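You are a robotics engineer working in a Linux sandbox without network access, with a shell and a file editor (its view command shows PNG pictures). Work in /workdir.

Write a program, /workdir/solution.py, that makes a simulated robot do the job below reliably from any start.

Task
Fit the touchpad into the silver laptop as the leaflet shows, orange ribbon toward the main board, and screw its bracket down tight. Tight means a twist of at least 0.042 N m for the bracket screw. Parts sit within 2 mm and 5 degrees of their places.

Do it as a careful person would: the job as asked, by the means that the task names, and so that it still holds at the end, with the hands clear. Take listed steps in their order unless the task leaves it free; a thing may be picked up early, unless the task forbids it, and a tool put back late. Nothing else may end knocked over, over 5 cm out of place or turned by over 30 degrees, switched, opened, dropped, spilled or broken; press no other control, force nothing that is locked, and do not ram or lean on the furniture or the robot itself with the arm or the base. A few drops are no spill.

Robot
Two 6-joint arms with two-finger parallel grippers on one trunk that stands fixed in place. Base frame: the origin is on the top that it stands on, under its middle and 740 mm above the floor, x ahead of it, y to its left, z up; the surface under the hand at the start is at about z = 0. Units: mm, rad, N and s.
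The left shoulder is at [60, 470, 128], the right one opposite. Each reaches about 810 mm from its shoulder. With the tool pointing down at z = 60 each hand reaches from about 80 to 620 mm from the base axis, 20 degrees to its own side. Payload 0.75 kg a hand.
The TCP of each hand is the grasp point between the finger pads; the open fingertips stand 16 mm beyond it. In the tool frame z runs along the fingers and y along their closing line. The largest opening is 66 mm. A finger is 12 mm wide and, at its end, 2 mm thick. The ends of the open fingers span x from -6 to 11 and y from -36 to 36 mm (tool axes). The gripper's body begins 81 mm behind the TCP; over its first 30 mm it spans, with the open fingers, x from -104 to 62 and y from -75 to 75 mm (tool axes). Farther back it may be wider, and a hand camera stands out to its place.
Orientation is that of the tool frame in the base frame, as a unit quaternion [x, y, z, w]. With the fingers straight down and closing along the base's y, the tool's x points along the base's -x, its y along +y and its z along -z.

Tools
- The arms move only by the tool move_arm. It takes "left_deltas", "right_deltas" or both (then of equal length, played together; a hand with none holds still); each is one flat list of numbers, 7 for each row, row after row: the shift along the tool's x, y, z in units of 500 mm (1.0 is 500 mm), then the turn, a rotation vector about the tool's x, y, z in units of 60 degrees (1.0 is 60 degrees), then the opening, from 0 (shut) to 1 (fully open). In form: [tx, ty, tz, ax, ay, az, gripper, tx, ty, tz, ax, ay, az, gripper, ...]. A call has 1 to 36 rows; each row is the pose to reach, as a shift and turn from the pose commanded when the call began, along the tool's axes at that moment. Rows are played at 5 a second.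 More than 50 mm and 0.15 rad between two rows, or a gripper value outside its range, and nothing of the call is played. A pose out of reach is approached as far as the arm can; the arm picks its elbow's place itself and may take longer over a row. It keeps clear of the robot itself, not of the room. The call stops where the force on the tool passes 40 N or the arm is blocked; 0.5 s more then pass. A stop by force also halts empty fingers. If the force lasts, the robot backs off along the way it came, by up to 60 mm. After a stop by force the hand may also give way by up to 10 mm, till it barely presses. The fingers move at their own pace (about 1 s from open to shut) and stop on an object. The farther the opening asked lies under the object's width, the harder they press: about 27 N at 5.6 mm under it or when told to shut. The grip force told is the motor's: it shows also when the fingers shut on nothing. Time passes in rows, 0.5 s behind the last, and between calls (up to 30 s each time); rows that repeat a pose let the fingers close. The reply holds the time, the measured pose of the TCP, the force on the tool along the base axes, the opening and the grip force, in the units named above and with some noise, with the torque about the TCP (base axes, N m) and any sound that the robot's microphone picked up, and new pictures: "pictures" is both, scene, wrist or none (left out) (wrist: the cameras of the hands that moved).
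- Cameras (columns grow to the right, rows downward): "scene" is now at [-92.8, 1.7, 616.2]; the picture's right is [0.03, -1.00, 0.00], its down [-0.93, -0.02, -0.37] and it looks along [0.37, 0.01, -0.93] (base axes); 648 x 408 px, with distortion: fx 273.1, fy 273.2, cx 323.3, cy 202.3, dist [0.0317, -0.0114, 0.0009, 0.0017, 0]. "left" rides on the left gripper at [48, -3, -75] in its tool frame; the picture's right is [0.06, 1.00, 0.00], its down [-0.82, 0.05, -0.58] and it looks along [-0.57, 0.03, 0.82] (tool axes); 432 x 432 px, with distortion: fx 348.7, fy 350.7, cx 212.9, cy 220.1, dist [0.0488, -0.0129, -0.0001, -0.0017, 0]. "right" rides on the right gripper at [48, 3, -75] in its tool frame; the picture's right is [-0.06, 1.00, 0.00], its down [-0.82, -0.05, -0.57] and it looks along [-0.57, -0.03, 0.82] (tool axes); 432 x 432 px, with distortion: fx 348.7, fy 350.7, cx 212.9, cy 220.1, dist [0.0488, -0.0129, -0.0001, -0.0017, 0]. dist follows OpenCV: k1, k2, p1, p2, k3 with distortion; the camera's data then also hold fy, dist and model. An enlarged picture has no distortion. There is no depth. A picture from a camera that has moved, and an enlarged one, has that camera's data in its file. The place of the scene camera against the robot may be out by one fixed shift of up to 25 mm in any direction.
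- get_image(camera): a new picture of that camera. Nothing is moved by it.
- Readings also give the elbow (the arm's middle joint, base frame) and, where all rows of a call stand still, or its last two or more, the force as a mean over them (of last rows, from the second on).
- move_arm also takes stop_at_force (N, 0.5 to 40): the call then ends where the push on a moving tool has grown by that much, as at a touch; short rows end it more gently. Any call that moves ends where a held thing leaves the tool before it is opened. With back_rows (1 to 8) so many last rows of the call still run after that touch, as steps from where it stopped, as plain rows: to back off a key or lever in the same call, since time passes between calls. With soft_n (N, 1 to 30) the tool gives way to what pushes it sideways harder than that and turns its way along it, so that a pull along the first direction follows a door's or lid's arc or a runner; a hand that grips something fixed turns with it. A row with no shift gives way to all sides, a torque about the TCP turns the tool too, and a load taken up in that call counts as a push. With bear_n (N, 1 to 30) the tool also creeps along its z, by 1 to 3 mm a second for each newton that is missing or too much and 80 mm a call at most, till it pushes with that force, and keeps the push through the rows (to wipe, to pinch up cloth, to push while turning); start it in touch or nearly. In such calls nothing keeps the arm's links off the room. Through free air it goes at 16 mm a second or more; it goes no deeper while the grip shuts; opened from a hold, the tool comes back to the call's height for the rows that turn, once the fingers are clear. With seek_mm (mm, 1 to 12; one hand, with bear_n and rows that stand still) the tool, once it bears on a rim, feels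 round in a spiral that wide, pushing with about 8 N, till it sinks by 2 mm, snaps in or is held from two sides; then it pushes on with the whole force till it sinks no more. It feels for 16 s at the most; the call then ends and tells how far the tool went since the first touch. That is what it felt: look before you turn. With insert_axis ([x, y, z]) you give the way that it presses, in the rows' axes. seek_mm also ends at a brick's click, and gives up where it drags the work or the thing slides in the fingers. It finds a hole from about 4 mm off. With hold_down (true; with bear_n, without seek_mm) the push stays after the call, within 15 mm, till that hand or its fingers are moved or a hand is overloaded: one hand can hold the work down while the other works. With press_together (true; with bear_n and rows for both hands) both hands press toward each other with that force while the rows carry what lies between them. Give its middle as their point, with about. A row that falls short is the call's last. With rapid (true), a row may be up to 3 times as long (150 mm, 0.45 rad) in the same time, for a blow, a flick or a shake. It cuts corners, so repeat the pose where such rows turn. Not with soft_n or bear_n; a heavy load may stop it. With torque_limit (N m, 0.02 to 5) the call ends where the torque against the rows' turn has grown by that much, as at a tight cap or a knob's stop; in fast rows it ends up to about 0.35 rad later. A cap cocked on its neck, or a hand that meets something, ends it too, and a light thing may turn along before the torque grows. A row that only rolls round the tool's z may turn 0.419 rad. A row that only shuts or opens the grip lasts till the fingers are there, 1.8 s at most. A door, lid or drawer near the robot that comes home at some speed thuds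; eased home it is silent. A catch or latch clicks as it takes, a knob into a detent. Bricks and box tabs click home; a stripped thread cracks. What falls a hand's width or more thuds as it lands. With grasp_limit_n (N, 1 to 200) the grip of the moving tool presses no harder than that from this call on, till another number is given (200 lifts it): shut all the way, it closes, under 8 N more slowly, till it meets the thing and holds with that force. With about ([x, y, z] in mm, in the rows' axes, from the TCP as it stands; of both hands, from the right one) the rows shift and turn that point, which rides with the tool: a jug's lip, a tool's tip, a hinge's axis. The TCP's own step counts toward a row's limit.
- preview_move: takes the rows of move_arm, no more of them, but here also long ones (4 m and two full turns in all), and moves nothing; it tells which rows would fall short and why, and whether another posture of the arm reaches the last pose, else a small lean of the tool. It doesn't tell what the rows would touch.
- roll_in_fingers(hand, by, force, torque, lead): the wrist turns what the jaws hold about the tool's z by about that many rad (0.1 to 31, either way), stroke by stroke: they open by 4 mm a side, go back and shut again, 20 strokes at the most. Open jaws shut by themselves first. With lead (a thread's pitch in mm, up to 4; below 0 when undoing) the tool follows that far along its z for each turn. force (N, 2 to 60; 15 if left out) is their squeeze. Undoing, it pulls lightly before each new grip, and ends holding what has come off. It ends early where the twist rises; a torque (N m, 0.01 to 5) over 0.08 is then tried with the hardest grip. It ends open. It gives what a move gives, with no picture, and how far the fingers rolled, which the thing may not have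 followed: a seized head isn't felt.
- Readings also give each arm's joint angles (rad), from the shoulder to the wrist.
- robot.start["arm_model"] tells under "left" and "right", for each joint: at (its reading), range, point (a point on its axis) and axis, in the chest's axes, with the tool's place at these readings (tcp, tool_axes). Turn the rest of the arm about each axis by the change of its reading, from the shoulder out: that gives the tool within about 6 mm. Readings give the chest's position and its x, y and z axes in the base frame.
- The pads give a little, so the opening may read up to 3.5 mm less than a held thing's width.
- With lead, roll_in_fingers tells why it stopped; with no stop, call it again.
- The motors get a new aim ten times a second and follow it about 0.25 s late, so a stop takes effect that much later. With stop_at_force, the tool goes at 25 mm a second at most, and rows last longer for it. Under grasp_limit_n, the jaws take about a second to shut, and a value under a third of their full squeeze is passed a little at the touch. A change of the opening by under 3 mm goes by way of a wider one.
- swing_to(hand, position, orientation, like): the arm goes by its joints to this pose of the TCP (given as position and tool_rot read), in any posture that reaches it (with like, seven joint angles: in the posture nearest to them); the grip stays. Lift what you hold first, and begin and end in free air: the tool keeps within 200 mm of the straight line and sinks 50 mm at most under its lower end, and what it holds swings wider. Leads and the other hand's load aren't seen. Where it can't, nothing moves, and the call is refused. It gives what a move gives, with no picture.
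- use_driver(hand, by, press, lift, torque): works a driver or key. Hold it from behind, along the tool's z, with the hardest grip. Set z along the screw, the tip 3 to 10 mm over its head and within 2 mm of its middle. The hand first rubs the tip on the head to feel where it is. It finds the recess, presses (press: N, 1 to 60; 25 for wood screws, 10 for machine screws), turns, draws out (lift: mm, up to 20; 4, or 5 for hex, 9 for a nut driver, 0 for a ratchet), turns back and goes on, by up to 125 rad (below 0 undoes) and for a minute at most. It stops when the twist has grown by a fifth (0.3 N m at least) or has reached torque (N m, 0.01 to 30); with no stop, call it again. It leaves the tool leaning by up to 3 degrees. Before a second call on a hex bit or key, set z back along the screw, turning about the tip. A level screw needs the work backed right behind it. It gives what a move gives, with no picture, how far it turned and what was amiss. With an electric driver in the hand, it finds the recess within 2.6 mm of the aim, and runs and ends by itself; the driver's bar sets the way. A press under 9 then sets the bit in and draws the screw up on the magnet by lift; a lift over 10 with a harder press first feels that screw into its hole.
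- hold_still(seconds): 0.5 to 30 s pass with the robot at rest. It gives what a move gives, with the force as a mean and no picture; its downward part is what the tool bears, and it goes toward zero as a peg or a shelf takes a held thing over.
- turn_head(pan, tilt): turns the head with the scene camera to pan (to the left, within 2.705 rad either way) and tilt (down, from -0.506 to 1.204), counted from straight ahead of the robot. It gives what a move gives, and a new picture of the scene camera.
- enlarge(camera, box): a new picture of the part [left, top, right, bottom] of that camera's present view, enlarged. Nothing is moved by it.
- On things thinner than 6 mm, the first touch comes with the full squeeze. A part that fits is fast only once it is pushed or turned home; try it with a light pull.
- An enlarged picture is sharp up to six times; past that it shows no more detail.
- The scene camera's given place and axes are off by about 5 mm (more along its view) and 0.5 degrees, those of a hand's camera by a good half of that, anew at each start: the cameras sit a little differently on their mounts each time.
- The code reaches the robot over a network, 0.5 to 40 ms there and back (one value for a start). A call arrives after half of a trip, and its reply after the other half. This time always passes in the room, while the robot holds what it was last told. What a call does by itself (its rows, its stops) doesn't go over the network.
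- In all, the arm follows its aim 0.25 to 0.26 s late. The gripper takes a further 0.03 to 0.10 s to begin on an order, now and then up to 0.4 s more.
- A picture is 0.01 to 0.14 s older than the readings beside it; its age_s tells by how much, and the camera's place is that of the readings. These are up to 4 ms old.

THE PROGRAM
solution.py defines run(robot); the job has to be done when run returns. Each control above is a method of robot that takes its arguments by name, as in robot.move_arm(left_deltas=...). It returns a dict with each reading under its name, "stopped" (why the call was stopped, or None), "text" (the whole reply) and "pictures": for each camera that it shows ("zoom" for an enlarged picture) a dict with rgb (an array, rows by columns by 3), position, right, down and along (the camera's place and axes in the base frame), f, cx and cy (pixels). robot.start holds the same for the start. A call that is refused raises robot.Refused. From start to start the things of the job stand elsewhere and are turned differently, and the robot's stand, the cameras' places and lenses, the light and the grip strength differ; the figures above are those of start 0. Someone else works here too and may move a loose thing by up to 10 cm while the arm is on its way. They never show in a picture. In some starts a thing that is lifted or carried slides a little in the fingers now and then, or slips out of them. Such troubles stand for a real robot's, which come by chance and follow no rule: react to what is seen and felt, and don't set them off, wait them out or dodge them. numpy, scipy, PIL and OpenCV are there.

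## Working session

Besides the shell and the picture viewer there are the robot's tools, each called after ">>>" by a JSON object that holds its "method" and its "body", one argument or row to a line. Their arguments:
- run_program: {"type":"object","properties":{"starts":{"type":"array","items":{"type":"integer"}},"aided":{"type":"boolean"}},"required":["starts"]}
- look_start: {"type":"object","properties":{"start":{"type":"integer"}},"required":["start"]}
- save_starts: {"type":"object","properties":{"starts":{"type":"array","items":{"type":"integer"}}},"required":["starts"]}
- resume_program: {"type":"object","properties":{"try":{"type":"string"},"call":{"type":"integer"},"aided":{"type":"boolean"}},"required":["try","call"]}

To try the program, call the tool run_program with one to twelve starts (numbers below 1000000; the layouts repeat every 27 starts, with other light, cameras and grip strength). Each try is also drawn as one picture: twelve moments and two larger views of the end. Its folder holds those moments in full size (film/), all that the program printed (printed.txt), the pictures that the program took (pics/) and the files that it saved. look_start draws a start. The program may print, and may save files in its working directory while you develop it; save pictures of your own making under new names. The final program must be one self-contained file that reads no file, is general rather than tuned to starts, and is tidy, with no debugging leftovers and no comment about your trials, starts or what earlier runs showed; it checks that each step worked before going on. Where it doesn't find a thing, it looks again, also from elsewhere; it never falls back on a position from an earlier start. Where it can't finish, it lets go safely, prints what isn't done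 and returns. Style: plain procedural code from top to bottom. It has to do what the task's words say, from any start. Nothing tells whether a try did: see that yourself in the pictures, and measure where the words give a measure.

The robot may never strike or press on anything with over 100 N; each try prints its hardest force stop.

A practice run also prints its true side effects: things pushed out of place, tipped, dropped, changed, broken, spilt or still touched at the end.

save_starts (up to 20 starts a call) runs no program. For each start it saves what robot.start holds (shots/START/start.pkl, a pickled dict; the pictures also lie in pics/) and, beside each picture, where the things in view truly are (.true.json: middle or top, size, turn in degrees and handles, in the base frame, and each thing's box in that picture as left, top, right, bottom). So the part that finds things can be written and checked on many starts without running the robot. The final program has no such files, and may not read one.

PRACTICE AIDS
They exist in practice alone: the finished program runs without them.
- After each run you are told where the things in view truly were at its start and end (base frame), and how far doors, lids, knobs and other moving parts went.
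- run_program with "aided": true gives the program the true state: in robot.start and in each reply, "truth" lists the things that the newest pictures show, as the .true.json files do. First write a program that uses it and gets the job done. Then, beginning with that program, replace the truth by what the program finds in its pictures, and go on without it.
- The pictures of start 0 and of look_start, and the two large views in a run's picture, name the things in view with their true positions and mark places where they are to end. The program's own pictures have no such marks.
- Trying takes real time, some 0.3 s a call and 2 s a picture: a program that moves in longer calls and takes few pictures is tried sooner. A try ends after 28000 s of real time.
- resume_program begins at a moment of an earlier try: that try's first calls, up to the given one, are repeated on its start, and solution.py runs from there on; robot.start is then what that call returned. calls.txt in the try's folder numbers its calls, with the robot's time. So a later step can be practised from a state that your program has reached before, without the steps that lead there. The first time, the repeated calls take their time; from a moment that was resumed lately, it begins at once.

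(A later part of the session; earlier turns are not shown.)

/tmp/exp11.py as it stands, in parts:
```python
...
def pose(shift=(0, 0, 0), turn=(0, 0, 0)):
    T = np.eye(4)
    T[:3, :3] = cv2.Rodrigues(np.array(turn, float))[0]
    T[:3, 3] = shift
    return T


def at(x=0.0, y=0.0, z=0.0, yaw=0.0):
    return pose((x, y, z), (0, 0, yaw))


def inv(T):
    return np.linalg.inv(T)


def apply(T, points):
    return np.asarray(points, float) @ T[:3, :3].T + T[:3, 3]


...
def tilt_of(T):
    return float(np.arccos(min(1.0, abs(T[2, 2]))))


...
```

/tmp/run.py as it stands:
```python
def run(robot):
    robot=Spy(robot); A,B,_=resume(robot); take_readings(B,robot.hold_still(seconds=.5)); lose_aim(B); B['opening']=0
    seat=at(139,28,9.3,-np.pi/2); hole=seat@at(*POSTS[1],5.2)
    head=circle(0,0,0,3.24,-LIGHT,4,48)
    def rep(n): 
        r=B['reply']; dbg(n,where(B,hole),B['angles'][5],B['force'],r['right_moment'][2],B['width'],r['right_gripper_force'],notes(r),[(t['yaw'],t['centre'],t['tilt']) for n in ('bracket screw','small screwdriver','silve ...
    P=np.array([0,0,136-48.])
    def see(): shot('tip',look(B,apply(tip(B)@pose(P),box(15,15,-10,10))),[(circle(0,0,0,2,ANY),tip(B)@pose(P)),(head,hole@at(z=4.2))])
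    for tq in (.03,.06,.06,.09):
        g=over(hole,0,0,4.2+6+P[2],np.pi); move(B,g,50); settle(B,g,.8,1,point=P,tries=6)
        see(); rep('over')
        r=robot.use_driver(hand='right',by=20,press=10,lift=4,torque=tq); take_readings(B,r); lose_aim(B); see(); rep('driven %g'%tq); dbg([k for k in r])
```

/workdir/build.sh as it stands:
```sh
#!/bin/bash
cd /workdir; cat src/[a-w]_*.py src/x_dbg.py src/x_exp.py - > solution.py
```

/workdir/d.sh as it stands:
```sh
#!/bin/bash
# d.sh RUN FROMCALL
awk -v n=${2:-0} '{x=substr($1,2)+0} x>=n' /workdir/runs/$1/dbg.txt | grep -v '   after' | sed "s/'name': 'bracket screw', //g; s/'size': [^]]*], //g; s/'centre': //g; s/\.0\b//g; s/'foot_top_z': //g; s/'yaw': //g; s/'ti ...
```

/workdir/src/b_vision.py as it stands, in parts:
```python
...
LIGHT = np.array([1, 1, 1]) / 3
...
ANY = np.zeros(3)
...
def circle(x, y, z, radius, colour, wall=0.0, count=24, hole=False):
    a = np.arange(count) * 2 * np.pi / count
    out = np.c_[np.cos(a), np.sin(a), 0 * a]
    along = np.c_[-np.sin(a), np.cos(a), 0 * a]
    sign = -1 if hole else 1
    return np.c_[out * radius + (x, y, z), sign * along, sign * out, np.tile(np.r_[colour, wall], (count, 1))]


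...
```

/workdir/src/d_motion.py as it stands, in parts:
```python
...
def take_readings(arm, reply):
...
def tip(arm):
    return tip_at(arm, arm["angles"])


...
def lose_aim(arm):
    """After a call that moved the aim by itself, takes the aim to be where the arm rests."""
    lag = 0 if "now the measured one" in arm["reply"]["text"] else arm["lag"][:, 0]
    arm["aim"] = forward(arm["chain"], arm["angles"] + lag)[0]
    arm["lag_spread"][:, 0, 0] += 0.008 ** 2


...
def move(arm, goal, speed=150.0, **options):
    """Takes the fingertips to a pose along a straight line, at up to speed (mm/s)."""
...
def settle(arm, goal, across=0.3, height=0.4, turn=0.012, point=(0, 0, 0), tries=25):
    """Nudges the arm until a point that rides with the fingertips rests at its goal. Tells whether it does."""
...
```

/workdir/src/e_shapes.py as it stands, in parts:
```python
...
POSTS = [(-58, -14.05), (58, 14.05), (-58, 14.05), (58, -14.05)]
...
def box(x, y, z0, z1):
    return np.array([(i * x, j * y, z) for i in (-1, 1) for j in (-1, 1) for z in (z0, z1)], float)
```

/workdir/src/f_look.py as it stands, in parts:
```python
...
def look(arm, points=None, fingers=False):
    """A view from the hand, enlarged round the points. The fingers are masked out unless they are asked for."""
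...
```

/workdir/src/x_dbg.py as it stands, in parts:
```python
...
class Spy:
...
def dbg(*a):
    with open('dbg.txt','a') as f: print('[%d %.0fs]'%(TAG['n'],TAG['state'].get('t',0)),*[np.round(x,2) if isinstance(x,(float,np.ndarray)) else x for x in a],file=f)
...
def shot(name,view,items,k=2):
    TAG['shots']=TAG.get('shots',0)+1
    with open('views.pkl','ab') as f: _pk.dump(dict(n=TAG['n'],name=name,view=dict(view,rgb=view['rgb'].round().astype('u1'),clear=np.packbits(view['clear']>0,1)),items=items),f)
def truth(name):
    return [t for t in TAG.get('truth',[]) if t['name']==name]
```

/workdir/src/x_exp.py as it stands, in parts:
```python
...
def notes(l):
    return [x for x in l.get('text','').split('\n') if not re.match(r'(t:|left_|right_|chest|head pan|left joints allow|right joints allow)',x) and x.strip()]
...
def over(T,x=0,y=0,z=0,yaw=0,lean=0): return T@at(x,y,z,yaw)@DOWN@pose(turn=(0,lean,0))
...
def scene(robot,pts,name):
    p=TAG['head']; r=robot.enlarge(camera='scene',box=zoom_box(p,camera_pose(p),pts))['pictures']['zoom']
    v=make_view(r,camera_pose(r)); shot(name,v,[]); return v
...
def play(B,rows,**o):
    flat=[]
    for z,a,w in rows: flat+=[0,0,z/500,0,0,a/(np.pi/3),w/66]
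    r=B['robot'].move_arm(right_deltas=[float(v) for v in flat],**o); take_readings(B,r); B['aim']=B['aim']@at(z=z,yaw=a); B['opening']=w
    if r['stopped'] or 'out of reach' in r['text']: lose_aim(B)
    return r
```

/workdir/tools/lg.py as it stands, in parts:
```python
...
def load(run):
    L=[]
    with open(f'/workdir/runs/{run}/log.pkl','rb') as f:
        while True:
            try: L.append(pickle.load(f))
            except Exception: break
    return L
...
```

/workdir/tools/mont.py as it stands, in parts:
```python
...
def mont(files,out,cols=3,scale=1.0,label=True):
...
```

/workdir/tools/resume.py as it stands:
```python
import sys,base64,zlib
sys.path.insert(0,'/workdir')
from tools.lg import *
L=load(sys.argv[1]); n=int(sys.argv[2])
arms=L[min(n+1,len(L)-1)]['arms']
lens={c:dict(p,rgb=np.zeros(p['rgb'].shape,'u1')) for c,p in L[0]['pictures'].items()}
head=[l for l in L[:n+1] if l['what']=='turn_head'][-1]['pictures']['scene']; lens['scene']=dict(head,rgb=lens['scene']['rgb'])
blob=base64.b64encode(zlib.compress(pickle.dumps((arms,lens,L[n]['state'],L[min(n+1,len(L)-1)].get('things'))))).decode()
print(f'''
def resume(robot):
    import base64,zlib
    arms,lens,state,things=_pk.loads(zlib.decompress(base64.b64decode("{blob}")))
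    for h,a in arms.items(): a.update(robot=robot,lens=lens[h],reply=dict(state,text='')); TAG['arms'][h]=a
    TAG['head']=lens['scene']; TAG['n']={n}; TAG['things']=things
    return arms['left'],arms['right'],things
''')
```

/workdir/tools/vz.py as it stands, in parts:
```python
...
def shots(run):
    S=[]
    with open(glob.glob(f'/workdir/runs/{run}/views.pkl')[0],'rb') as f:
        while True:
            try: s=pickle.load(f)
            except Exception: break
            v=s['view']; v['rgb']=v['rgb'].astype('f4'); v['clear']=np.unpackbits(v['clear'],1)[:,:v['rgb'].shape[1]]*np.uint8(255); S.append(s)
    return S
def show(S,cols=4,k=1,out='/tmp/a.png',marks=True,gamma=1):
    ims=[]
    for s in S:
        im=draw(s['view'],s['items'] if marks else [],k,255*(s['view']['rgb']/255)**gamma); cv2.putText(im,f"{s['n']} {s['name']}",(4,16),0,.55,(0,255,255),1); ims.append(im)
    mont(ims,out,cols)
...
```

View /tmp/a.png

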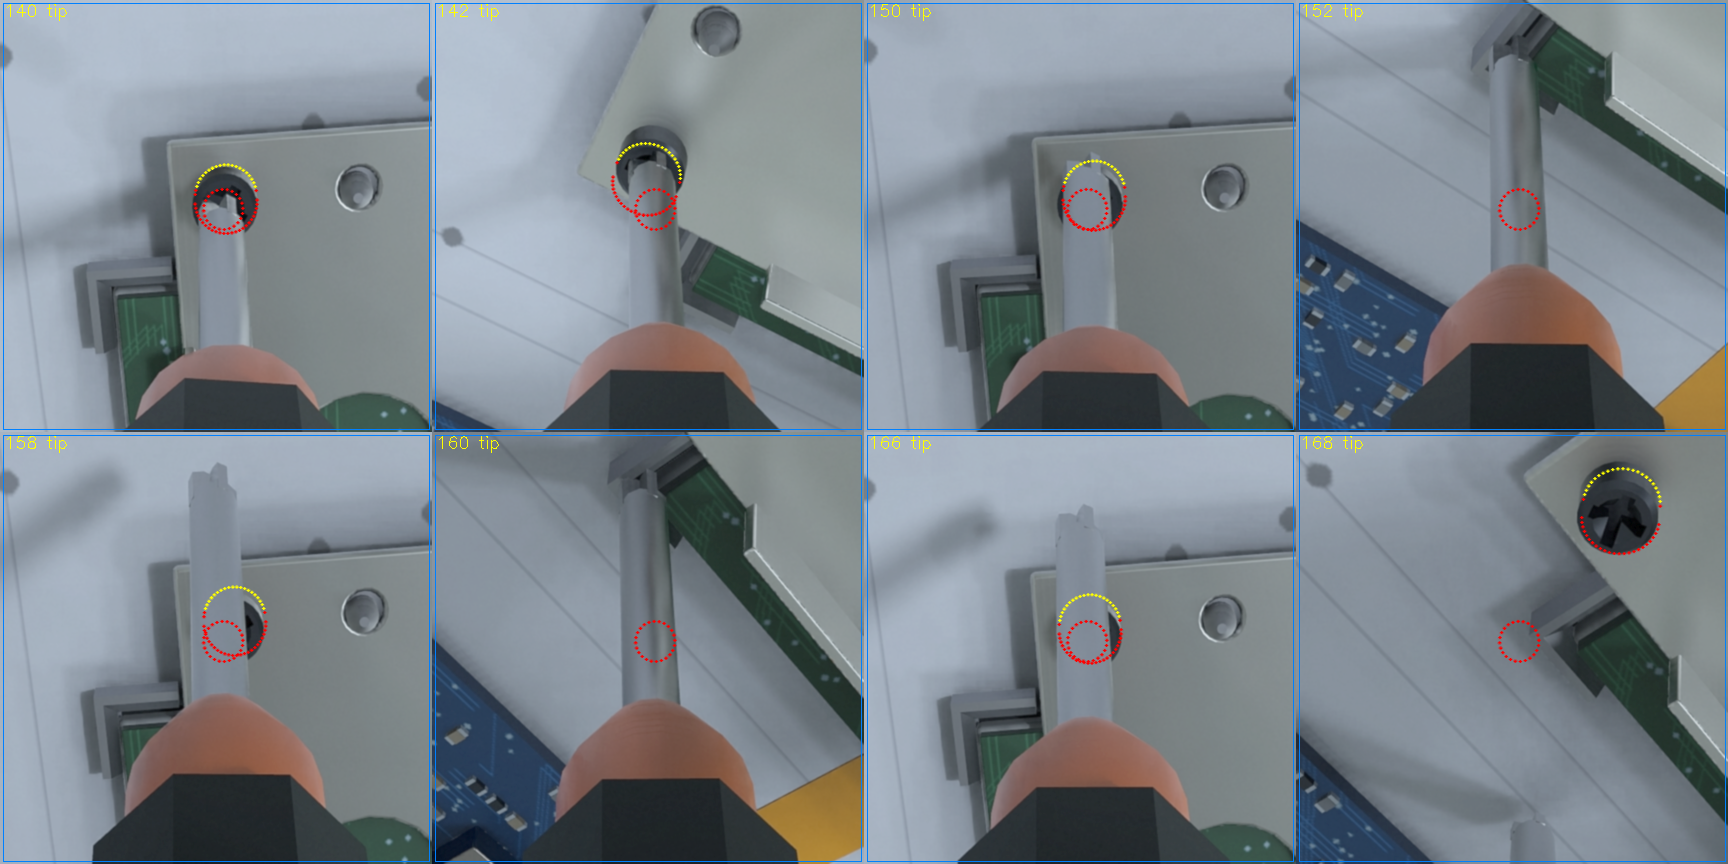

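```bash
cd /workdir; cat > /tmp/pre.py <<'E'
def run(robot):
    robot=Spy(robot); A,B,_=resume(robot); r=robot.hold_still(seconds=.5); take_readings(B,r); lose_aim(B); take_readings(A,r); lose_aim(A); B['opening']=0
    seat=at(139,28,9.3,-np.pi/2); hole=seat@at(*POSTS[1],5.2)
    head=circle(0,0,0,3.24,-LIGHT,4,48)
    P=np.array([0,0,136-48.])
    def rep(n): 
        r=B['reply']; dbg(n,apply(inv(hole)@tip(B),P),np.degrees(tilt_of(tip(B))),B['angles'][5],B['force'],r['right_moment'][2],[x[:50] for x in notes(r)],[(t['yaw'],t['centre'],t['tilt']) for n in ('bracket screw','small screwdriver') for t in truth(n) if t['centre'][1]>-100])
    def see(): shot('tip',look(B,apply(tip(B)@pose(P),box(15,15,-10,10))),[])
    def side(): shot('side',look(A,apply(hole,box(8,8,0,10))),[])
E
cat /tmp/pre.py - > /tmp/run.py <<'E'
    move(A,over(hole,-140,0,60,0,-.8))
    g=over(hole,0,0,4.2+P[2],np.pi+1); move(B,at(z=6)@g,50); settle(B,at(z=5)@g,.5,1,point=P,tries=8)
    see(); side(); rep('over')
    for z in (3,1,0,-1,-2,-3):
        move(B,at(z=z)@g,10); rep('z %g'%z)
    see(); side()
    for k in range(5):
        play(B,[(0,.1*k,0) for k in range(1,4)],torque_limit=.02); side(); rep('turn')
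        if B['reply']['stopped']: break
    see()
E
(python3 tools/resume.py 015_start0 133; cat /tmp/run.py) | ./build.sh; cat > v.sh <<'E'
#!/bin/bash
# v.sh RUN SLICE COLS
cd /workdir; python3 - <<F
from tools.vz import *
S=shots('$1'); S=${2:-S}; show(S,${3:-4},${4:-1},gamma=.7)
F
E
chmod +x v.sh
```

```text
(no output)
```

>>> {"method": "resume_program", "body": {
  "try": "020_start0",
  "call": 262,
  "aided": true
}}

```text
start 0: the program ran to its end; ended at 288 s after 27 calls; force stops 0; side effects: tp driver is still touched; picture: runs/022_start0/film.png
truly, at the start (base frame, mm): green touchpad middle [277.0, 342.0, 14.0], turned -103.0 degrees; touchpad bracket middle [190.0, 367.0, 16.0], turned -108.0 degrees; leaflet middle [497.0, 49.0, 133.0], turned -97.0 degrees; small screwdriver middle [325.0, -286.0, 76.0], turned -85.0 degrees; silver laptop middle [208.0, 30.0, 10.0], turned -90.0 degrees; screwdriver stand middle [324.0, -285.0, 23.0], turned -85.0 degrees; parts board middle [234.0, 354.0, 6.0], turned -106.0 degrees; duct tape middle [530.0, -390.0, 24.0], turned -90.0 degrees; screw rack middle [14.0, -237.0, 7.0], turned -77.0 degrees; mug middle [520.0, 430.0, 48.0], turned 60.0 degrees
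truly, at the end (base frame, mm): green touchpad middle [139.0, 28.0, 11.0], turned -90.0 degrees; touchpad bracket middle [138.0, 28.0, 18.0], turned -90.0 degrees; bracket screw middle [153.0, -30.0, 14.0], turned -79.0 degrees; bracket screw middle [17.0, -252.0, 14.0], turned -77.0 degrees; small screwdriver middle [152.0, -30.0, 85.0], turned -58.0 degrees; silver laptop middle [207.0, 29.0, 10.0], turned -90.0 degrees; parts board middle [234.0, 354.0, 6.0], turned -106.0 degrees; screw rack middle [14.0, -236.0, 7.0], turned -77.0 degrees; screwdriver stand middle [324.0, -285.0, 23.0], turned -85.0 degrees; leaflet middle [497.0, 49.0, 133.0], turned -97.0 degrees
```

```bash
cd /workdir; ./d.sh 022_start0 0 400; ./v.sh 022_start0 S 5 
```

```text
[141 276s] over [0.13 0.8 8.74] 0.29 -1.29 [ 1.6 8.4 -1.5] 0 [] [(-34, [153, -30, 14], 0), (27, [153, -30, 91], 0)]
[142 277s] z 3 [-1.12 0.65 6.58] 0.32 -1.28 [-0.3 -1.9 -0.1] -0.01 [] [(-34, [153, -30, 14], 0), (27, [154, -30, 89], 0)]
[143 278s] z 1 [0.9 0.24 5.13] 0.16 -1.28 [-0.4 -4.1 0.1] 0.05 [] [(-34, [153, -30, 14], 0), (27, [153, -31, 88], 0)]
[144 279s] z 0 [0.1 0.29 3.93] 0.09 -1.28 [0.5 3.8 3. ] 0.02 [] [(-34, [153, -30, 14], 0), (27, [153, -30, 87], 0)]
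[145 279s] z -1 [-0.41 -1.07 3.86] 0.22 -1.28 [ 2. 9. -1.] 0 [] [(-34, [153, -30, 14], 0), (27, [152, -30, 87], 0)]
[146 280s] z -2 [-0.3 -0.36 3.95] 0.1 -1.28 [ 1.3 2.6 -0.9] -0.01 [] [(-34, [153, -30, 14], 0), (27, [153, -30, 87], 0)]
[147 281s] z -3 [-0.61 -0.13 2.65] 0.13 -1.28 [ 0.4 -0.7 3.4] -0.02 [] [(-34, [153, -30, 14], 0), (27, [153, -30, 85], 0)]
[151 283s] turn [-0.92 -0.4 2.44] 0.17 -0.99 [ 0.3 -2.2 2. ] 0.02 [] [(-34, [153, -30, 14], 0), (11, [152, -30, 85], 0)]
[153 284s] turn [-0.88 -0.38 2.34] 0.17 -0.69 [-1.2 -2.5 3.7] 0.05 [] [(-44, [153, -30, 14], 0), (-7, [152, -30, 85], 0)]
[155 285s] turn [-0.85 -0.47 2.31] 0.13 -0.39 [-1.3 -4.5 3. ] 0.03 [] [(-60, [153, -30, 14], 0), (-24, [152, -30, 85], 0)]
[157 286s] turn [-0.76 -0.47 2.31] 0.13 -0.09 [1.1 1.8 5.5] 0.05 [] [(-73, [153, -30, 14], 0), (-41, [152, -30, 85], 0)]
[159 288s] turn [-0.77 -0.5 2.31] 0.08 0.21 [0.4 2.3 5.8] 0.05 [] [(-79, [153, -30, 14], 0), (-58, [152, -30, 85], 0)]
```

View /tmp/a.png

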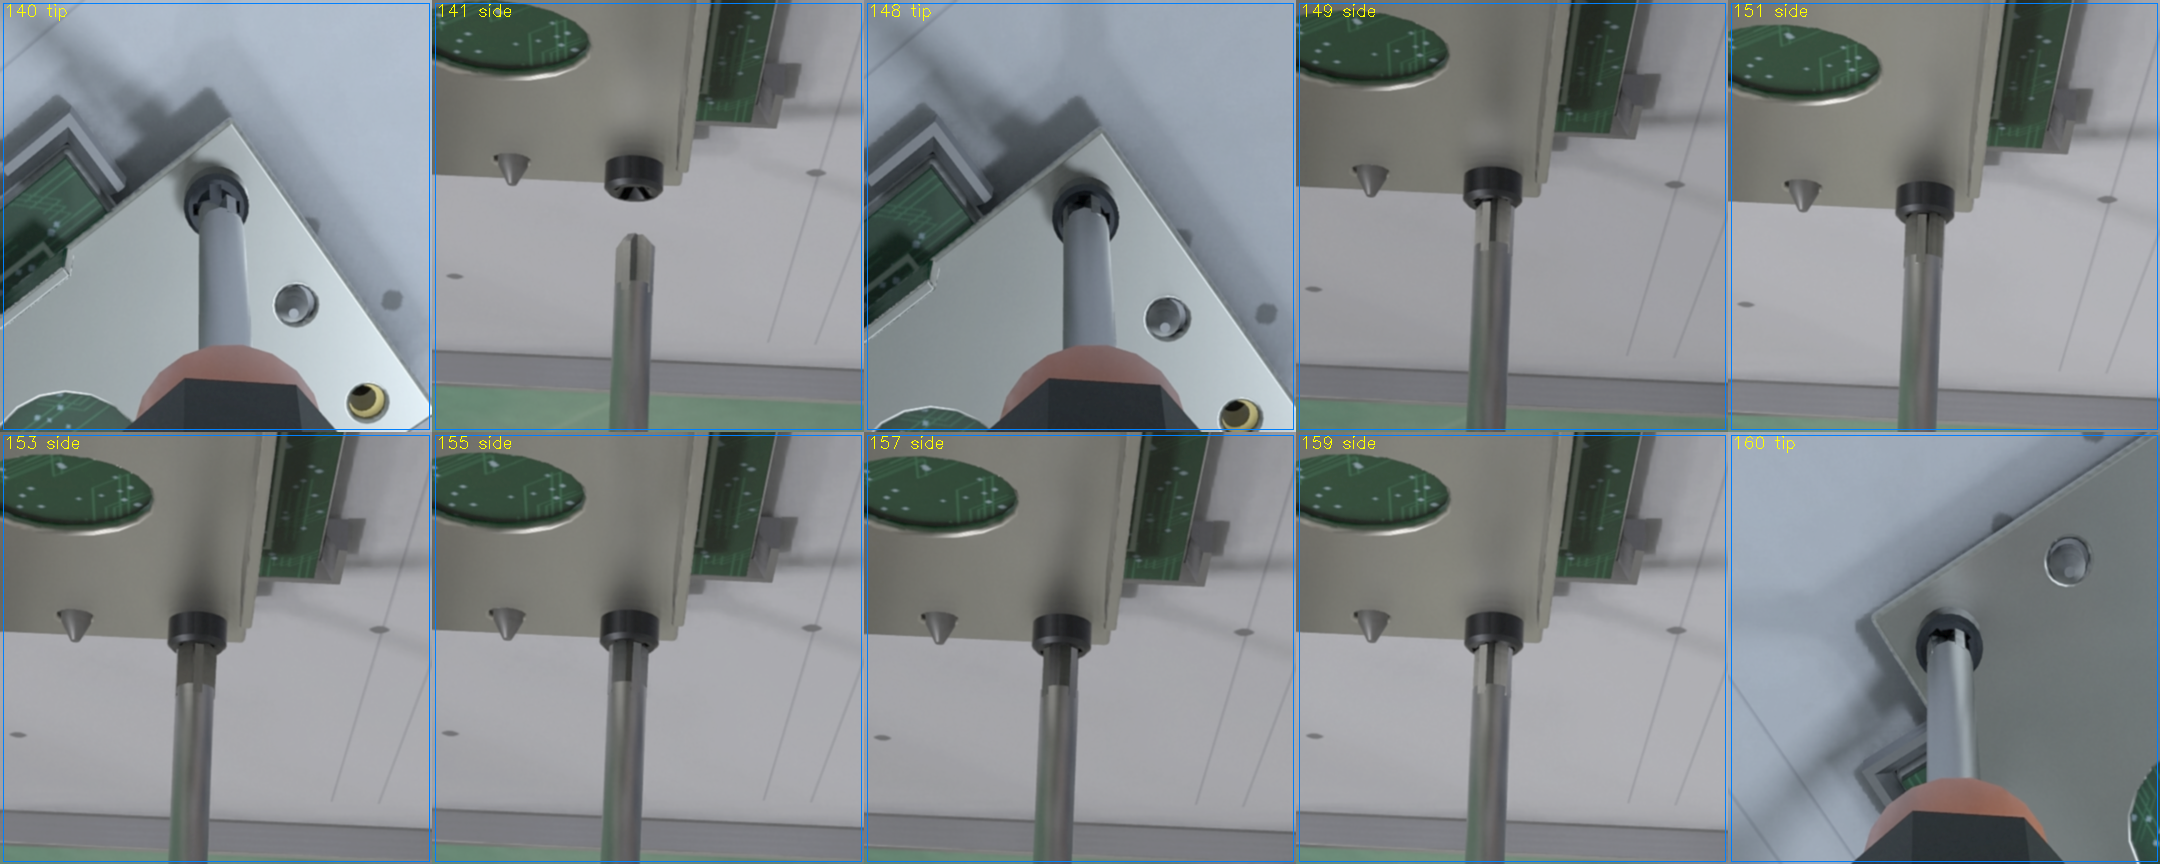

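```bash
cd /workdir; cat /tmp/pre.py - > /tmp/run.py <<'E'
    move(A,over(hole,-140,0,60,0,-.8))
    g=over(hole,0,0,4.2+P[2],np.pi+2.5); move(B,at(z=6)@g,50); settle(B,at(z=5)@g,.5,1,point=P,tries=8)
    see(); side(); rep('over')
    for z in (1,-2,-4):
        move(B,at(z=z)@g,10); rep('z %g'%z)
    side()
    tq=.02
    for k in range(40):
        if B['angles'][5]>2.6: break
        play(B,[(0,.1*k,0) for k in range(1,4)],torque_limit=tq); side(); rep('turn %.2f'%tq)
        if B['reply']['stopped']: tq+=.01+.02*(tq>.075)
    see()
E
(python3 tools/resume.py 015_start0 133; cat /tmp/run.py) | ./build.sh
```

```text
(no output)
```

>>> {"method": "resume_program", "body": {
  "try": "020_start0",
  "call": 262,
  "aided": true
}}

```text
start 0: the program ran to its end; ended at 315 s after 61 calls; force stops 0; side effects: tp driver is still touched; picture: runs/023_start0/film.png
truly, at the start (base frame, mm): green touchpad middle [277.0, 342.0, 14.0], turned -103.0 degrees; touchpad bracket middle [190.0, 367.0, 16.0], turned -108.0 degrees; leaflet middle [497.0, 49.0, 133.0], turned -97.0 degrees; small screwdriver middle [325.0, -286.0, 76.0], turned -85.0 degrees; silver laptop middle [208.0, 30.0, 10.0], turned -90.0 degrees; screwdriver stand middle [324.0, -285.0, 23.0], turned -85.0 degrees; parts board middle [234.0, 354.0, 6.0], turned -106.0 degrees; duct tape middle [530.0, -390.0, 24.0], turned -90.0 degrees; screw rack middle [14.0, -237.0, 7.0], turned -77.0 degrees; mug middle [520.0, 430.0, 48.0], turned 60.0 degrees
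truly, at the end (base frame, mm): green touchpad middle [139.0, 28.0, 11.0], turned -90.0 degrees; touchpad bracket middle [138.0, 28.0, 18.0], turned -90.0 degrees; bracket screw middle [153.0, -30.0, 14.0], turned -162.0 degrees; bracket screw middle [17.0, -252.0, 14.0], turned -77.0 degrees; small screwdriver middle [153.0, -37.0, 83.0], turned -78.0 degrees; silver laptop middle [207.0, 29.0, 10.0], turned -90.0 degrees; parts board middle [234.0, 354.0, 6.0], turned -106.0 degrees; screw rack middle [14.0, -236.0, 7.0], turned -77.0 degrees; screwdriver stand middle [324.0, -285.0, 23.0], turned -85.0 degrees; leaflet middle [497.0, 49.0, 133.0], turned -97.0 degrees
```

```bash
cd /workdir; ./d.sh 023_start0 0 400; ./v.sh 023_start0 'S[::3]' 5 .7
```

```text
[141 280s] over [-0.37 1.45 9.21] 0.1 -2.78 [0.2 0.6 2.4] 0 [] [(-34, [153, -30, 14], 0), (113, [153, -31, 92], 0)]
[142 282s] z 1 [-0.21 0.6 6.05] 0.04 -2.78 [0.5 1.7 2.2] -0.01 [] [(-34, [153, -30, 14], 0), (113, [154, -30, 89], 0)]
[143 283s] z -2 [0.03 0.28 3.44] 0.03 -2.78 [1.1 1. 4.1] 0.02 [] [(-34, [153, -30, 14], 0), (113, [154, -30, 86], 0)]
[144 284s] z -4 [-0.53 -0.37 2.44] 0.15 -2.78 [1. 3.5 8.8] -0.05 [] [(-34, [153, -30, 14], 0), (113, [153, -30, 85], 0)]
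[147 286s] turn 0.02 [-0.89 -0.15 2.44] 0.23 -2.49 [ 1.2 4.5 10.4] -0.01 [] [(-47, [153, -30, 14], 0), (97, [153, -30, 85], 0)]
[149 287s] turn 0.02 [-0.98 0.11 2.33] 0.24 -2.19 [0.5 0.5 9. ] 0.01 [] [(-63, [153, -30, 14], 0), (79, [153, -30, 85], 0)]
[151 288s] turn 0.02 [-1.18 0.33 2.37] 0.34 -1.89 [ 1.5 3.6 10.5] -0.02 [] [(-75, [153, -30, 14], 0), (62, [153, -30, 85], 0)]
[153 290s] turn 0.02 [-1.52 0.22 2.28] 0.38 -1.59 [-0.4 3.7 9.7] 0.02 [] [(-83, [153, -30, 14], 0), (45, [153, -30, 85], 0)]
[155 291s] turn 0.02 [-1.46 0.31 2.27] 0.38 -1.29 [0.6 2.8 7.8] 0.04 [] [(-85, [153, -30, 14], 0), (28, [153, -30, 85], 0)]
[157 293s] turn 0.02 [-1.19 0.4 1.78] 0.35 -0.98 [0.6 1. 3.6] 0.03 [] [(-86, [153, -30, 14], 0), (10, [153, -30, 85], 0)]
[159 294s] turn 0.02 [-0.84 0.63 1.03] 0.3 -0.69 [0.3 1.7 3.7] 0.05 [] [(-90, [153, -30, 14], 0), (-6, [153, -30, 84], 1)]
[161 296s] turn 0.02 [-0.48 0.29 0.84] 0.19 -0.39 [ 0. -0.6 3.7] 0.1 [] [(-107, [153, -30, 14], 0), (-23, [153, -30, 84], 1)]
[163 297s] turn 0.02 [-0.45 0.1 0.83] 0.17 -0.34 [-0.7 -0.2 -0.1] 0.03 ['stopped in row 3 (right hand): the torque grew by '] [(-116, [153, -30, 14], 0), (-26, [153, -30, 84], 1)]
[165 298s] turn 0.03 [-0.39 0.2 0.82] 0.21 -0.21 [-0.4 -1.5 -1.3] 0.01 ['stopped in row 3 (right hand): the torque grew by '] [(-120, [153, -30, 14], 0), (-34, [153, -30, 84], 0)]
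[167 299s] turn 0.04 [-0.42 0.09 0.83] 0.21 -0.14 [-0.3 -0.6 -0.8] 0.04 ['stopped in row 3 (right hand): the torque grew by '] [(-126, [153, -30, 14], 0), (-38, [153, -30, 84], 0)]
[169 300s] turn 0.05 [-0.44 -0.05 0.72] 0.25 -0.03 [ 0.1 -1.2 -0.7] 0.01 ['stopped in row 3 (right hand): the torque grew by '] [(-130, [153, -30, 14], 0), (-44, [153, -30, 84], 0)]
[171 301s] turn 0.06 [-0.44 -0.3 0.72] 0.29 0.06 [-1. -0.6 -0.4] -0.03 ['stopped in row 3 (right hand): the torque grew by '] [(-136, [153, -30, 14], 0), (-48, [152, -30, 84], 0)]
[173 302s] turn 0.07 [-0.54 -0.52 1. ] 0.39 0.16 [ 0.1 -0.2 -0.1] 0.03 ['stopped in row 3 (right hand): the torque grew by '] [(-141, [153, -30, 14], 0), (-52, [152, -30, 84], 0)]
[175 304s] turn 0.08 [-0.74 -0.58 0.98] 0.42 0.29 [1.1 0. 0.1] 0.04 ['stopped in row 3 (right hand): the torque grew by '] [(-147, [153, -30, 14], 0), (-58, [152, -30, 84], 0)]
[177 305s] turn 0.11 [-0.72 -0.54 0.98] 0.49 0.43 [ 0.7 -1.3 -0.6] 0.03 ['stopped in row 3 (right hand): the torque grew by '] [(-152, [153, -30, 14], 0), (-63, [152, -30, 84], 0)]
[179 306s] turn 0.14 [-0.79 -0.71 0.98] 0.55 0.56 [-0.8 -2. -0.2] 0.02 ['stopped in row 3 (right hand): the torque grew by '] [(-154, [153, -30, 14], 0), (-66, [152, -30, 84], 1)]
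[181 307s] turn 0.17 [-0.64 -0.54 0.97] 0.61 0.83 [ 1.3 0. -0.6] 0.2 [] [(-155, [153, -30, 14], 0), (-72, [152, -30, 84], 0)]
[183 308s] turn 0.17 [-0.54 -0.81 0.76] 0.67 1.13 [0. 3.2 1.1] 0.18 [] [(-157, [153, -30, 14], 0), (-74, [152, -30, 84], 0)]
[185 310s] turn 0.17 [-0.86 -1.9 0.86] 0.7 1.43 [1.1 2.7 1.6] 0.19 [] [(-158, [153, -30, 14], 0), (-75, [153, -30, 84], 0)]
[187 311s] turn 0.17 [-1.28 -2.26 0.87] 0.63 1.74 [0.2 3.6 1.4] 0.1 [] [(-160, [153, -30, 14], 0), (-77, [153, -31, 84], 1)]
[189 312s] turn 0.17 [-2.04 -2.71 0.93] 0.61 2.04 [-0.6 1.5 1.1] 0.09 [] [(-160, [153, -30, 14], 0), (-77, [154, -32, 84], 2)]
[191 313s] turn 0.17 [-2.41 -2.54 1.13] 0.7 2.34 [-0.1 0.7 -1. ] 0.19 [] [(-162, [153, -30, 14], 0), (-78, [154, -34, 84], 4)]
[193 314s] turn 0.17 [-2.32 -1.34 1.05] 0.7 2.65 [-0.8 -1.7 -2.6] 0.14 [] [(-162, [153, -30, 14], 0), (-78, [153, -37, 83], 6)]
```

```bash
cd /workdir; python3 - <<E
from tools.vz import *
import collections
for r in sorted(os.listdir('runs')):
    if os.path.exists(f'runs/{r}/views.pkl'):
        S=shots(r); print(r,dict(collections.Counter(s['name'] for s in S)))
for r in ['007_start0']:
    L=load(r); print([(l['n'] if 'n' in l else i,l['tag'],l['kw'].get('box')) for i,l in enumerate(L) if l['what']=='zoom scene'])
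E
```

```text
011_start0 {'driver': 1, 'seat': 7, 'fingers': 1, 'green touchpad': 3, 'held': 2, 'down': 1, 'placed': 1, 'touchpad bracket': 3}
011_start3 {'driver': 1, 'seat': 9, 'fingers': 1, 'green touchpad': 3, 'held': 4, 'down': 1, 'placed': 1, 'touchpad bracket': 3}
013_start0 {'seat': 3, 'fingers': 1, 'green touchpad': 3}
013_start3 {'seat': 3, 'fingers': 1, 'green touchpad': 3, 'held': 1}
014_start0 {'seat': 4, 'fingers': 1, 'green touchpad': 3, 'held': 2, 'down': 1, 'placed': 1, 'touchpad bracket': 3}
014_start3 {'seat': 4, 'fingers': 1, 'green touchpad': 3, 'held': 2, 'down': 1, 'placed': 1, 'touchpad bracket': 3}
015_start0 {'seat': 9, 'fingers': 2, 'green touchpad': 3, 'held': 2, 'down': 2, 'placed': 2, 'touchpad bracket': 3, 'hole': 3, 'screw rack': 1, 'head': 3, 'gripped': 1, 'lifted': 1, 'over': 1, 'side': 1, 'above': 1, 'h0': 1, 'h-1.5': 1, 'h-3': 1, 'in': 1, 'rolled': 4, 'left': 1}
015_start3 {'seat': 3, 'fingers': 1, 'green touchpad': 3, 'held': 1}
016_start0 {'0': 1, '1': 1, '2': 1, '3': 1, '4': 1, '5': 1, '6': 1, '7': 1, '8': 1, '9': 1, '10': 1, '11': 1, '12': 1, '13': 1, '14': 1, '15': 1, '16': 1, '17': 1, '18': 1, '19': 1, '20': 1, '21': 1, '22': 1}
017_start0 {'head': 17}
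018_start0 {'driver': 1, 'hand': 3, 'drv': 7}
019_start0 {'head': 22}
020_start0 {'drv': 3, 'held': 2, 'tip': 2, 'all': 1, 'scene': 1}
021_start0 {'tip': 8}
022_start0 {'tip': 3, 'side': 7}
023_start0 {'tip': 2, 'side': 26}Traceback (most recent call last):
  File "<stdin>", line 7, in <module>
KeyError: 'kw'
```

```bash
cd /workdir; ./v.sh 018_start0 "[s for s in S if s['name']=='drv']" 4 1; python3 - <<E
from tools.vz import *
ims=[cv2.imread(glob.glob(f'shots/{i}/pics/*scene.png')[0])[40:320,60:600] for i in range(1,25,2)]
mont(ims,'/tmp/b.png',3)
E
```

```text
(no output)
```

View /tmp/a.png

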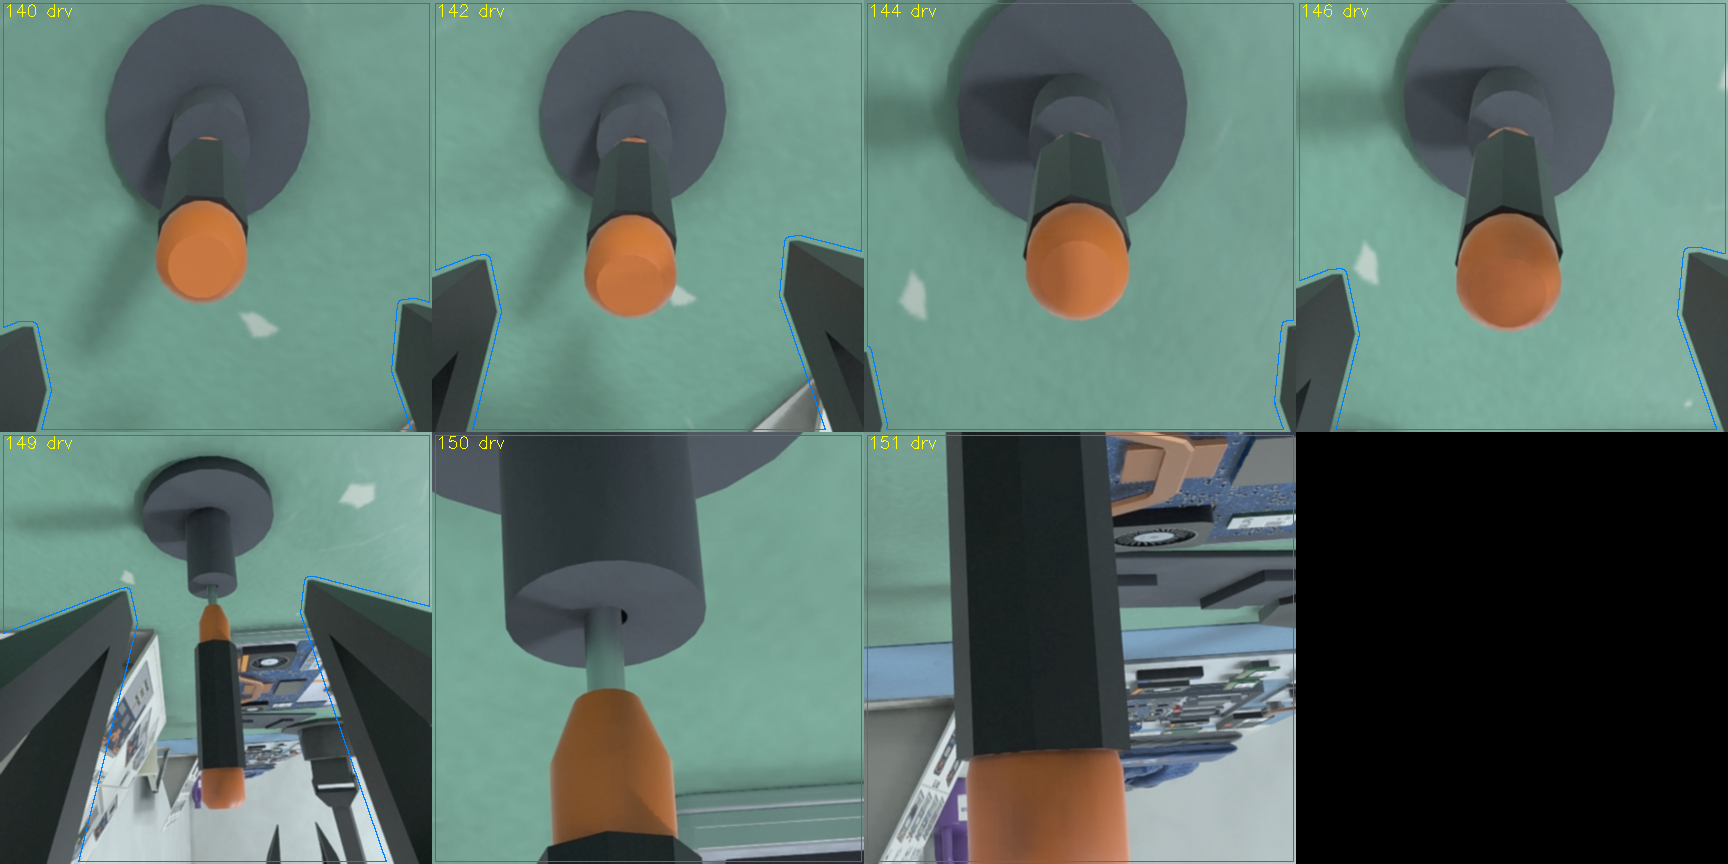

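View /tmp/b.png

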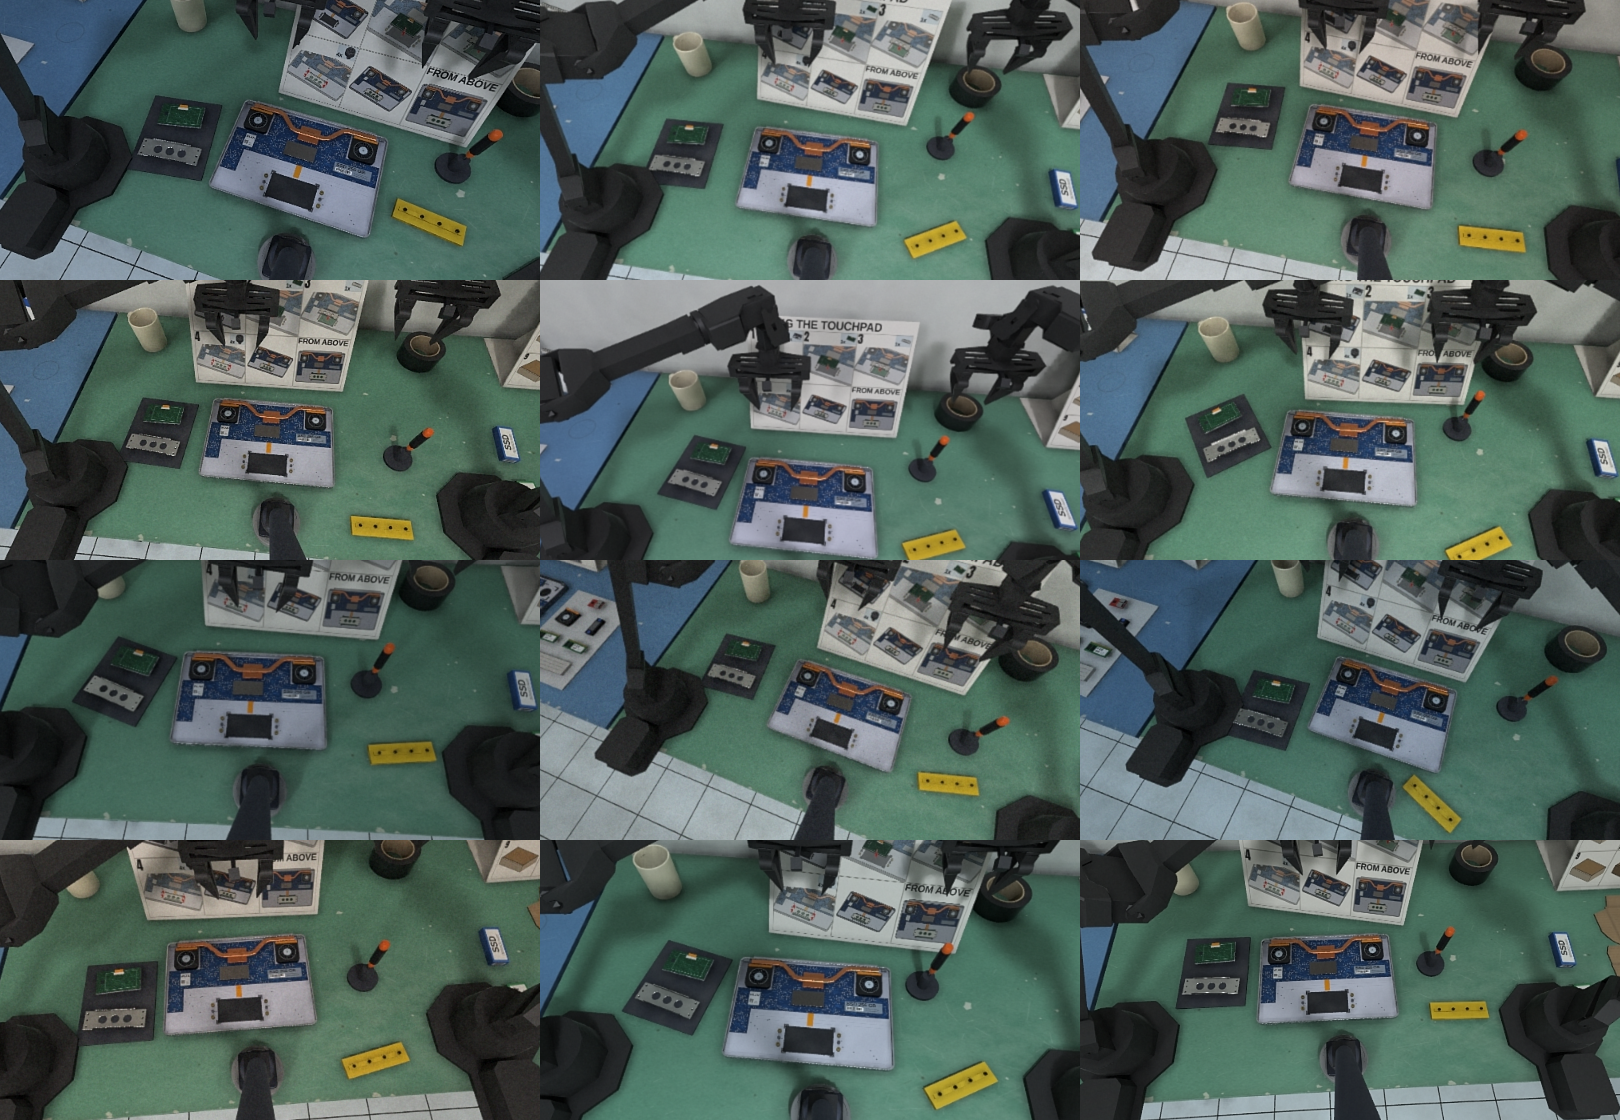

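```bash
cd /workdir; cat /tmp/pre.py - > /tmp/run.py <<'E'
    H=at(170,-120,40,-np.pi/2)
    move(B,at(z=30)@tip(B)); move(B,over(H,0,0,P[2],np.pi))
    move(A,over(H,-90,0,110,0,-.96))
    for z0,z1 in ((-145,10),(-30,5),(-75,-40),(-142,-110)):
        shot('side',look(A,apply(tip(B)@pose(P),box(10,10,z0,z1)),True),[(circle(0,0,0,2,ANY),tip(B)@pose(P))])
    shot('own',look(B,apply(tip(B)@pose(P),box(10,10,-140,10)),True),[(circle(0,0,0,2,ANY),tip(B)@pose(P))]); see(); dbg(truth('small screwdriver'),truth('screwdriver stand'),truth('bracket screw'))
E
(python3 tools/resume.py 015_start0 133; cat /tmp/run.py) | ./build.sh
```

```text
(no output)
```

>>> {"method": "resume_program", "body": {
  "try": "020_start0",
  "call": 262,
  "aided": true
}}

```text
start 0: the program ran to its end; ended at 274 s after 10 calls; force stops 0; side effects: tp driver is still touched; picture: runs/024_start0/film.png
truly, at the start (base frame, mm): green touchpad middle [277.0, 342.0, 14.0], turned -103.0 degrees; touchpad bracket middle [190.0, 367.0, 16.0], turned -108.0 degrees; leaflet middle [497.0, 49.0, 133.0], turned -97.0 degrees; small screwdriver middle [325.0, -286.0, 76.0], turned -85.0 degrees; silver laptop middle [208.0, 30.0, 10.0], turned -90.0 degrees; screwdriver stand middle [324.0, -285.0, 23.0], turned -85.0 degrees; parts board middle [234.0, 354.0, 6.0], turned -106.0 degrees; duct tape middle [530.0, -390.0, 24.0], turned -90.0 degrees; screw rack middle [14.0, -237.0, 7.0], turned -77.0 degrees; mug middle [520.0, 430.0, 48.0], turned 60.0 degrees
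truly, at the end (base frame, mm): green touchpad middle [139.0, 28.0, 11.0], turned -90.0 degrees; touchpad bracket middle [138.0, 28.0, 18.0], turned -90.0 degrees; bracket screw middle [153.0, -30.0, 14.0], turned -34.0 degrees; bracket screw middle [17.0, -252.0, 14.0], turned -77.0 degrees; small screwdriver middle [169.0, -120.0, 110.0], turned -30.0 degrees; silver laptop middle [207.0, 29.0, 10.0], turned -90.0 degrees; screw rack middle [14.0, -236.0, 7.0], turned -77.0 degrees; screwdriver stand middle [324.0, -285.0, 23.0], turned -85.0 degrees; leaflet middle [497.0, 49.0, 133.0], turned -97.0 degrees; parts board middle [234.0, 354.0, 6.0], turned -106.0 degrees
```

```bash
cd /workdir; cat runs/024_start0/dbg.txt; grep -h -A12 '"screwdriver stand"' shots/0/pics/*scene.true.json | tr -d ' \n' | cut -c1-1500; ./v.sh 024_start0 S 3 1.3
```

```text
[143 274s] [{'name': 'small screwdriver', 'centre': [169.0, -120.0, 110.0], 'size': [19.0, 19.0, 136.0], 'yaw': -30.0, 'tilt': 0, 'foot_top_z': [42.0, 178.0]}] [{'name': 'screwdriver stand', 'centre': [324.0, -285.0, 23.0], 'size': [68.0, 66.0, 46.0], 'yaw': -85.0, 'tilt': 0, 'foot_top_z': [0.0, 46.0]}] [{'name': 'bracket screw', 'centre': [153.0, -30.0, 14.0], 'size': [7.0, 7.0, 8.0], 'yaw': -34.0, 'tilt': 0, 'foot_top_z': [10.0, 18.0]}, {'name': 'bracket screw', 'centre': [17.0, -252.0, 14.0], 'size': [7.0, 7.0, 8.0], 'yaw': -77.0, 'tilt': 0, 'foot_top_z': [10.0, 18.0]}]
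{"time_s":0.0,"things":[{"name":"greentouchpad","centre":[277.0,342.0,14.0],"size":[96.0,54.0,4.0],"yaw":-103.0,"tilt":0,"foot_top_z":[12.0,16.0],"box":[167,142,212,169]},{"name":"touchpadbracket","centre":[190.0,367.0,16.0],"size":[128.0,40.0,8.0],"yaw":-108.0,"tilt":0,"foot_top_z":[12.0,20.0],"box":[145,172,200,202]},{"name":"leaflet","centre":[497.0,49.0,133.0],"size":[420.0,193.0,265.0],"yaw":-97.0,"tilt":0,"foot_top_z":[0.0,265.0],"box":[214,-4,407,130]},{"name":"smallscrewdriver","centre":[325.0,-286.0,76.0],"size":[19.0,19.0,136.0],"yaw":-85.0,"tilt":1,"foot_top_z":[8.0,144.0],"box":[439,107,463,137]},{"name":"silverlaptop","centre":[208.0,30.0,10.0],"size":[325.0,231.0,19.0],"yaw":-90.0,"tilt":0,"foot_top_z":[0.0,19.0],"box":[240,142,381,230]},{"name":"screwdriverstand","centre":[324.0,-285.0,23.0],"size":[68.0,66.0,46.0],"yaw":-85.0,"tilt":0,"foot_top_z":[0.0,46.0],"box":[420,133,448,158]},{"name":"partsboard","centre":[234.0,354.0,6.0],"size":[160.0,190.0,12.0],"yaw":-106.0,"tilt":0,"foot_top_z":[0.0,12.0],"box":[135,134,228,215]},{"name":"ducttape","centre":[530.0,-390.0,24.0],"size":[115.0,115.0,48.0],"yaw":-90.0,"tilt":0,"foot_top_z":[0.0,48.0],"box":[441,58,492,104]},{"name":"screwrack","centre":[14.0,-237.0,7.0],"size":[130.0,40.0,13.0],"yaw":-77.0,"tilt":0,"foot_top_z":[0.0,13.0],"box":[398,250,463,282]},{"name":"mug","centre":[520.0,430.0,48.0],"size":[116.0,78.0,95.0],"yaw":60.0,"tilt":0,"foot_top_z":[0.0,95.0],"handles":[[547.0,476.0,56.0]],"box":[150,48,19
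```

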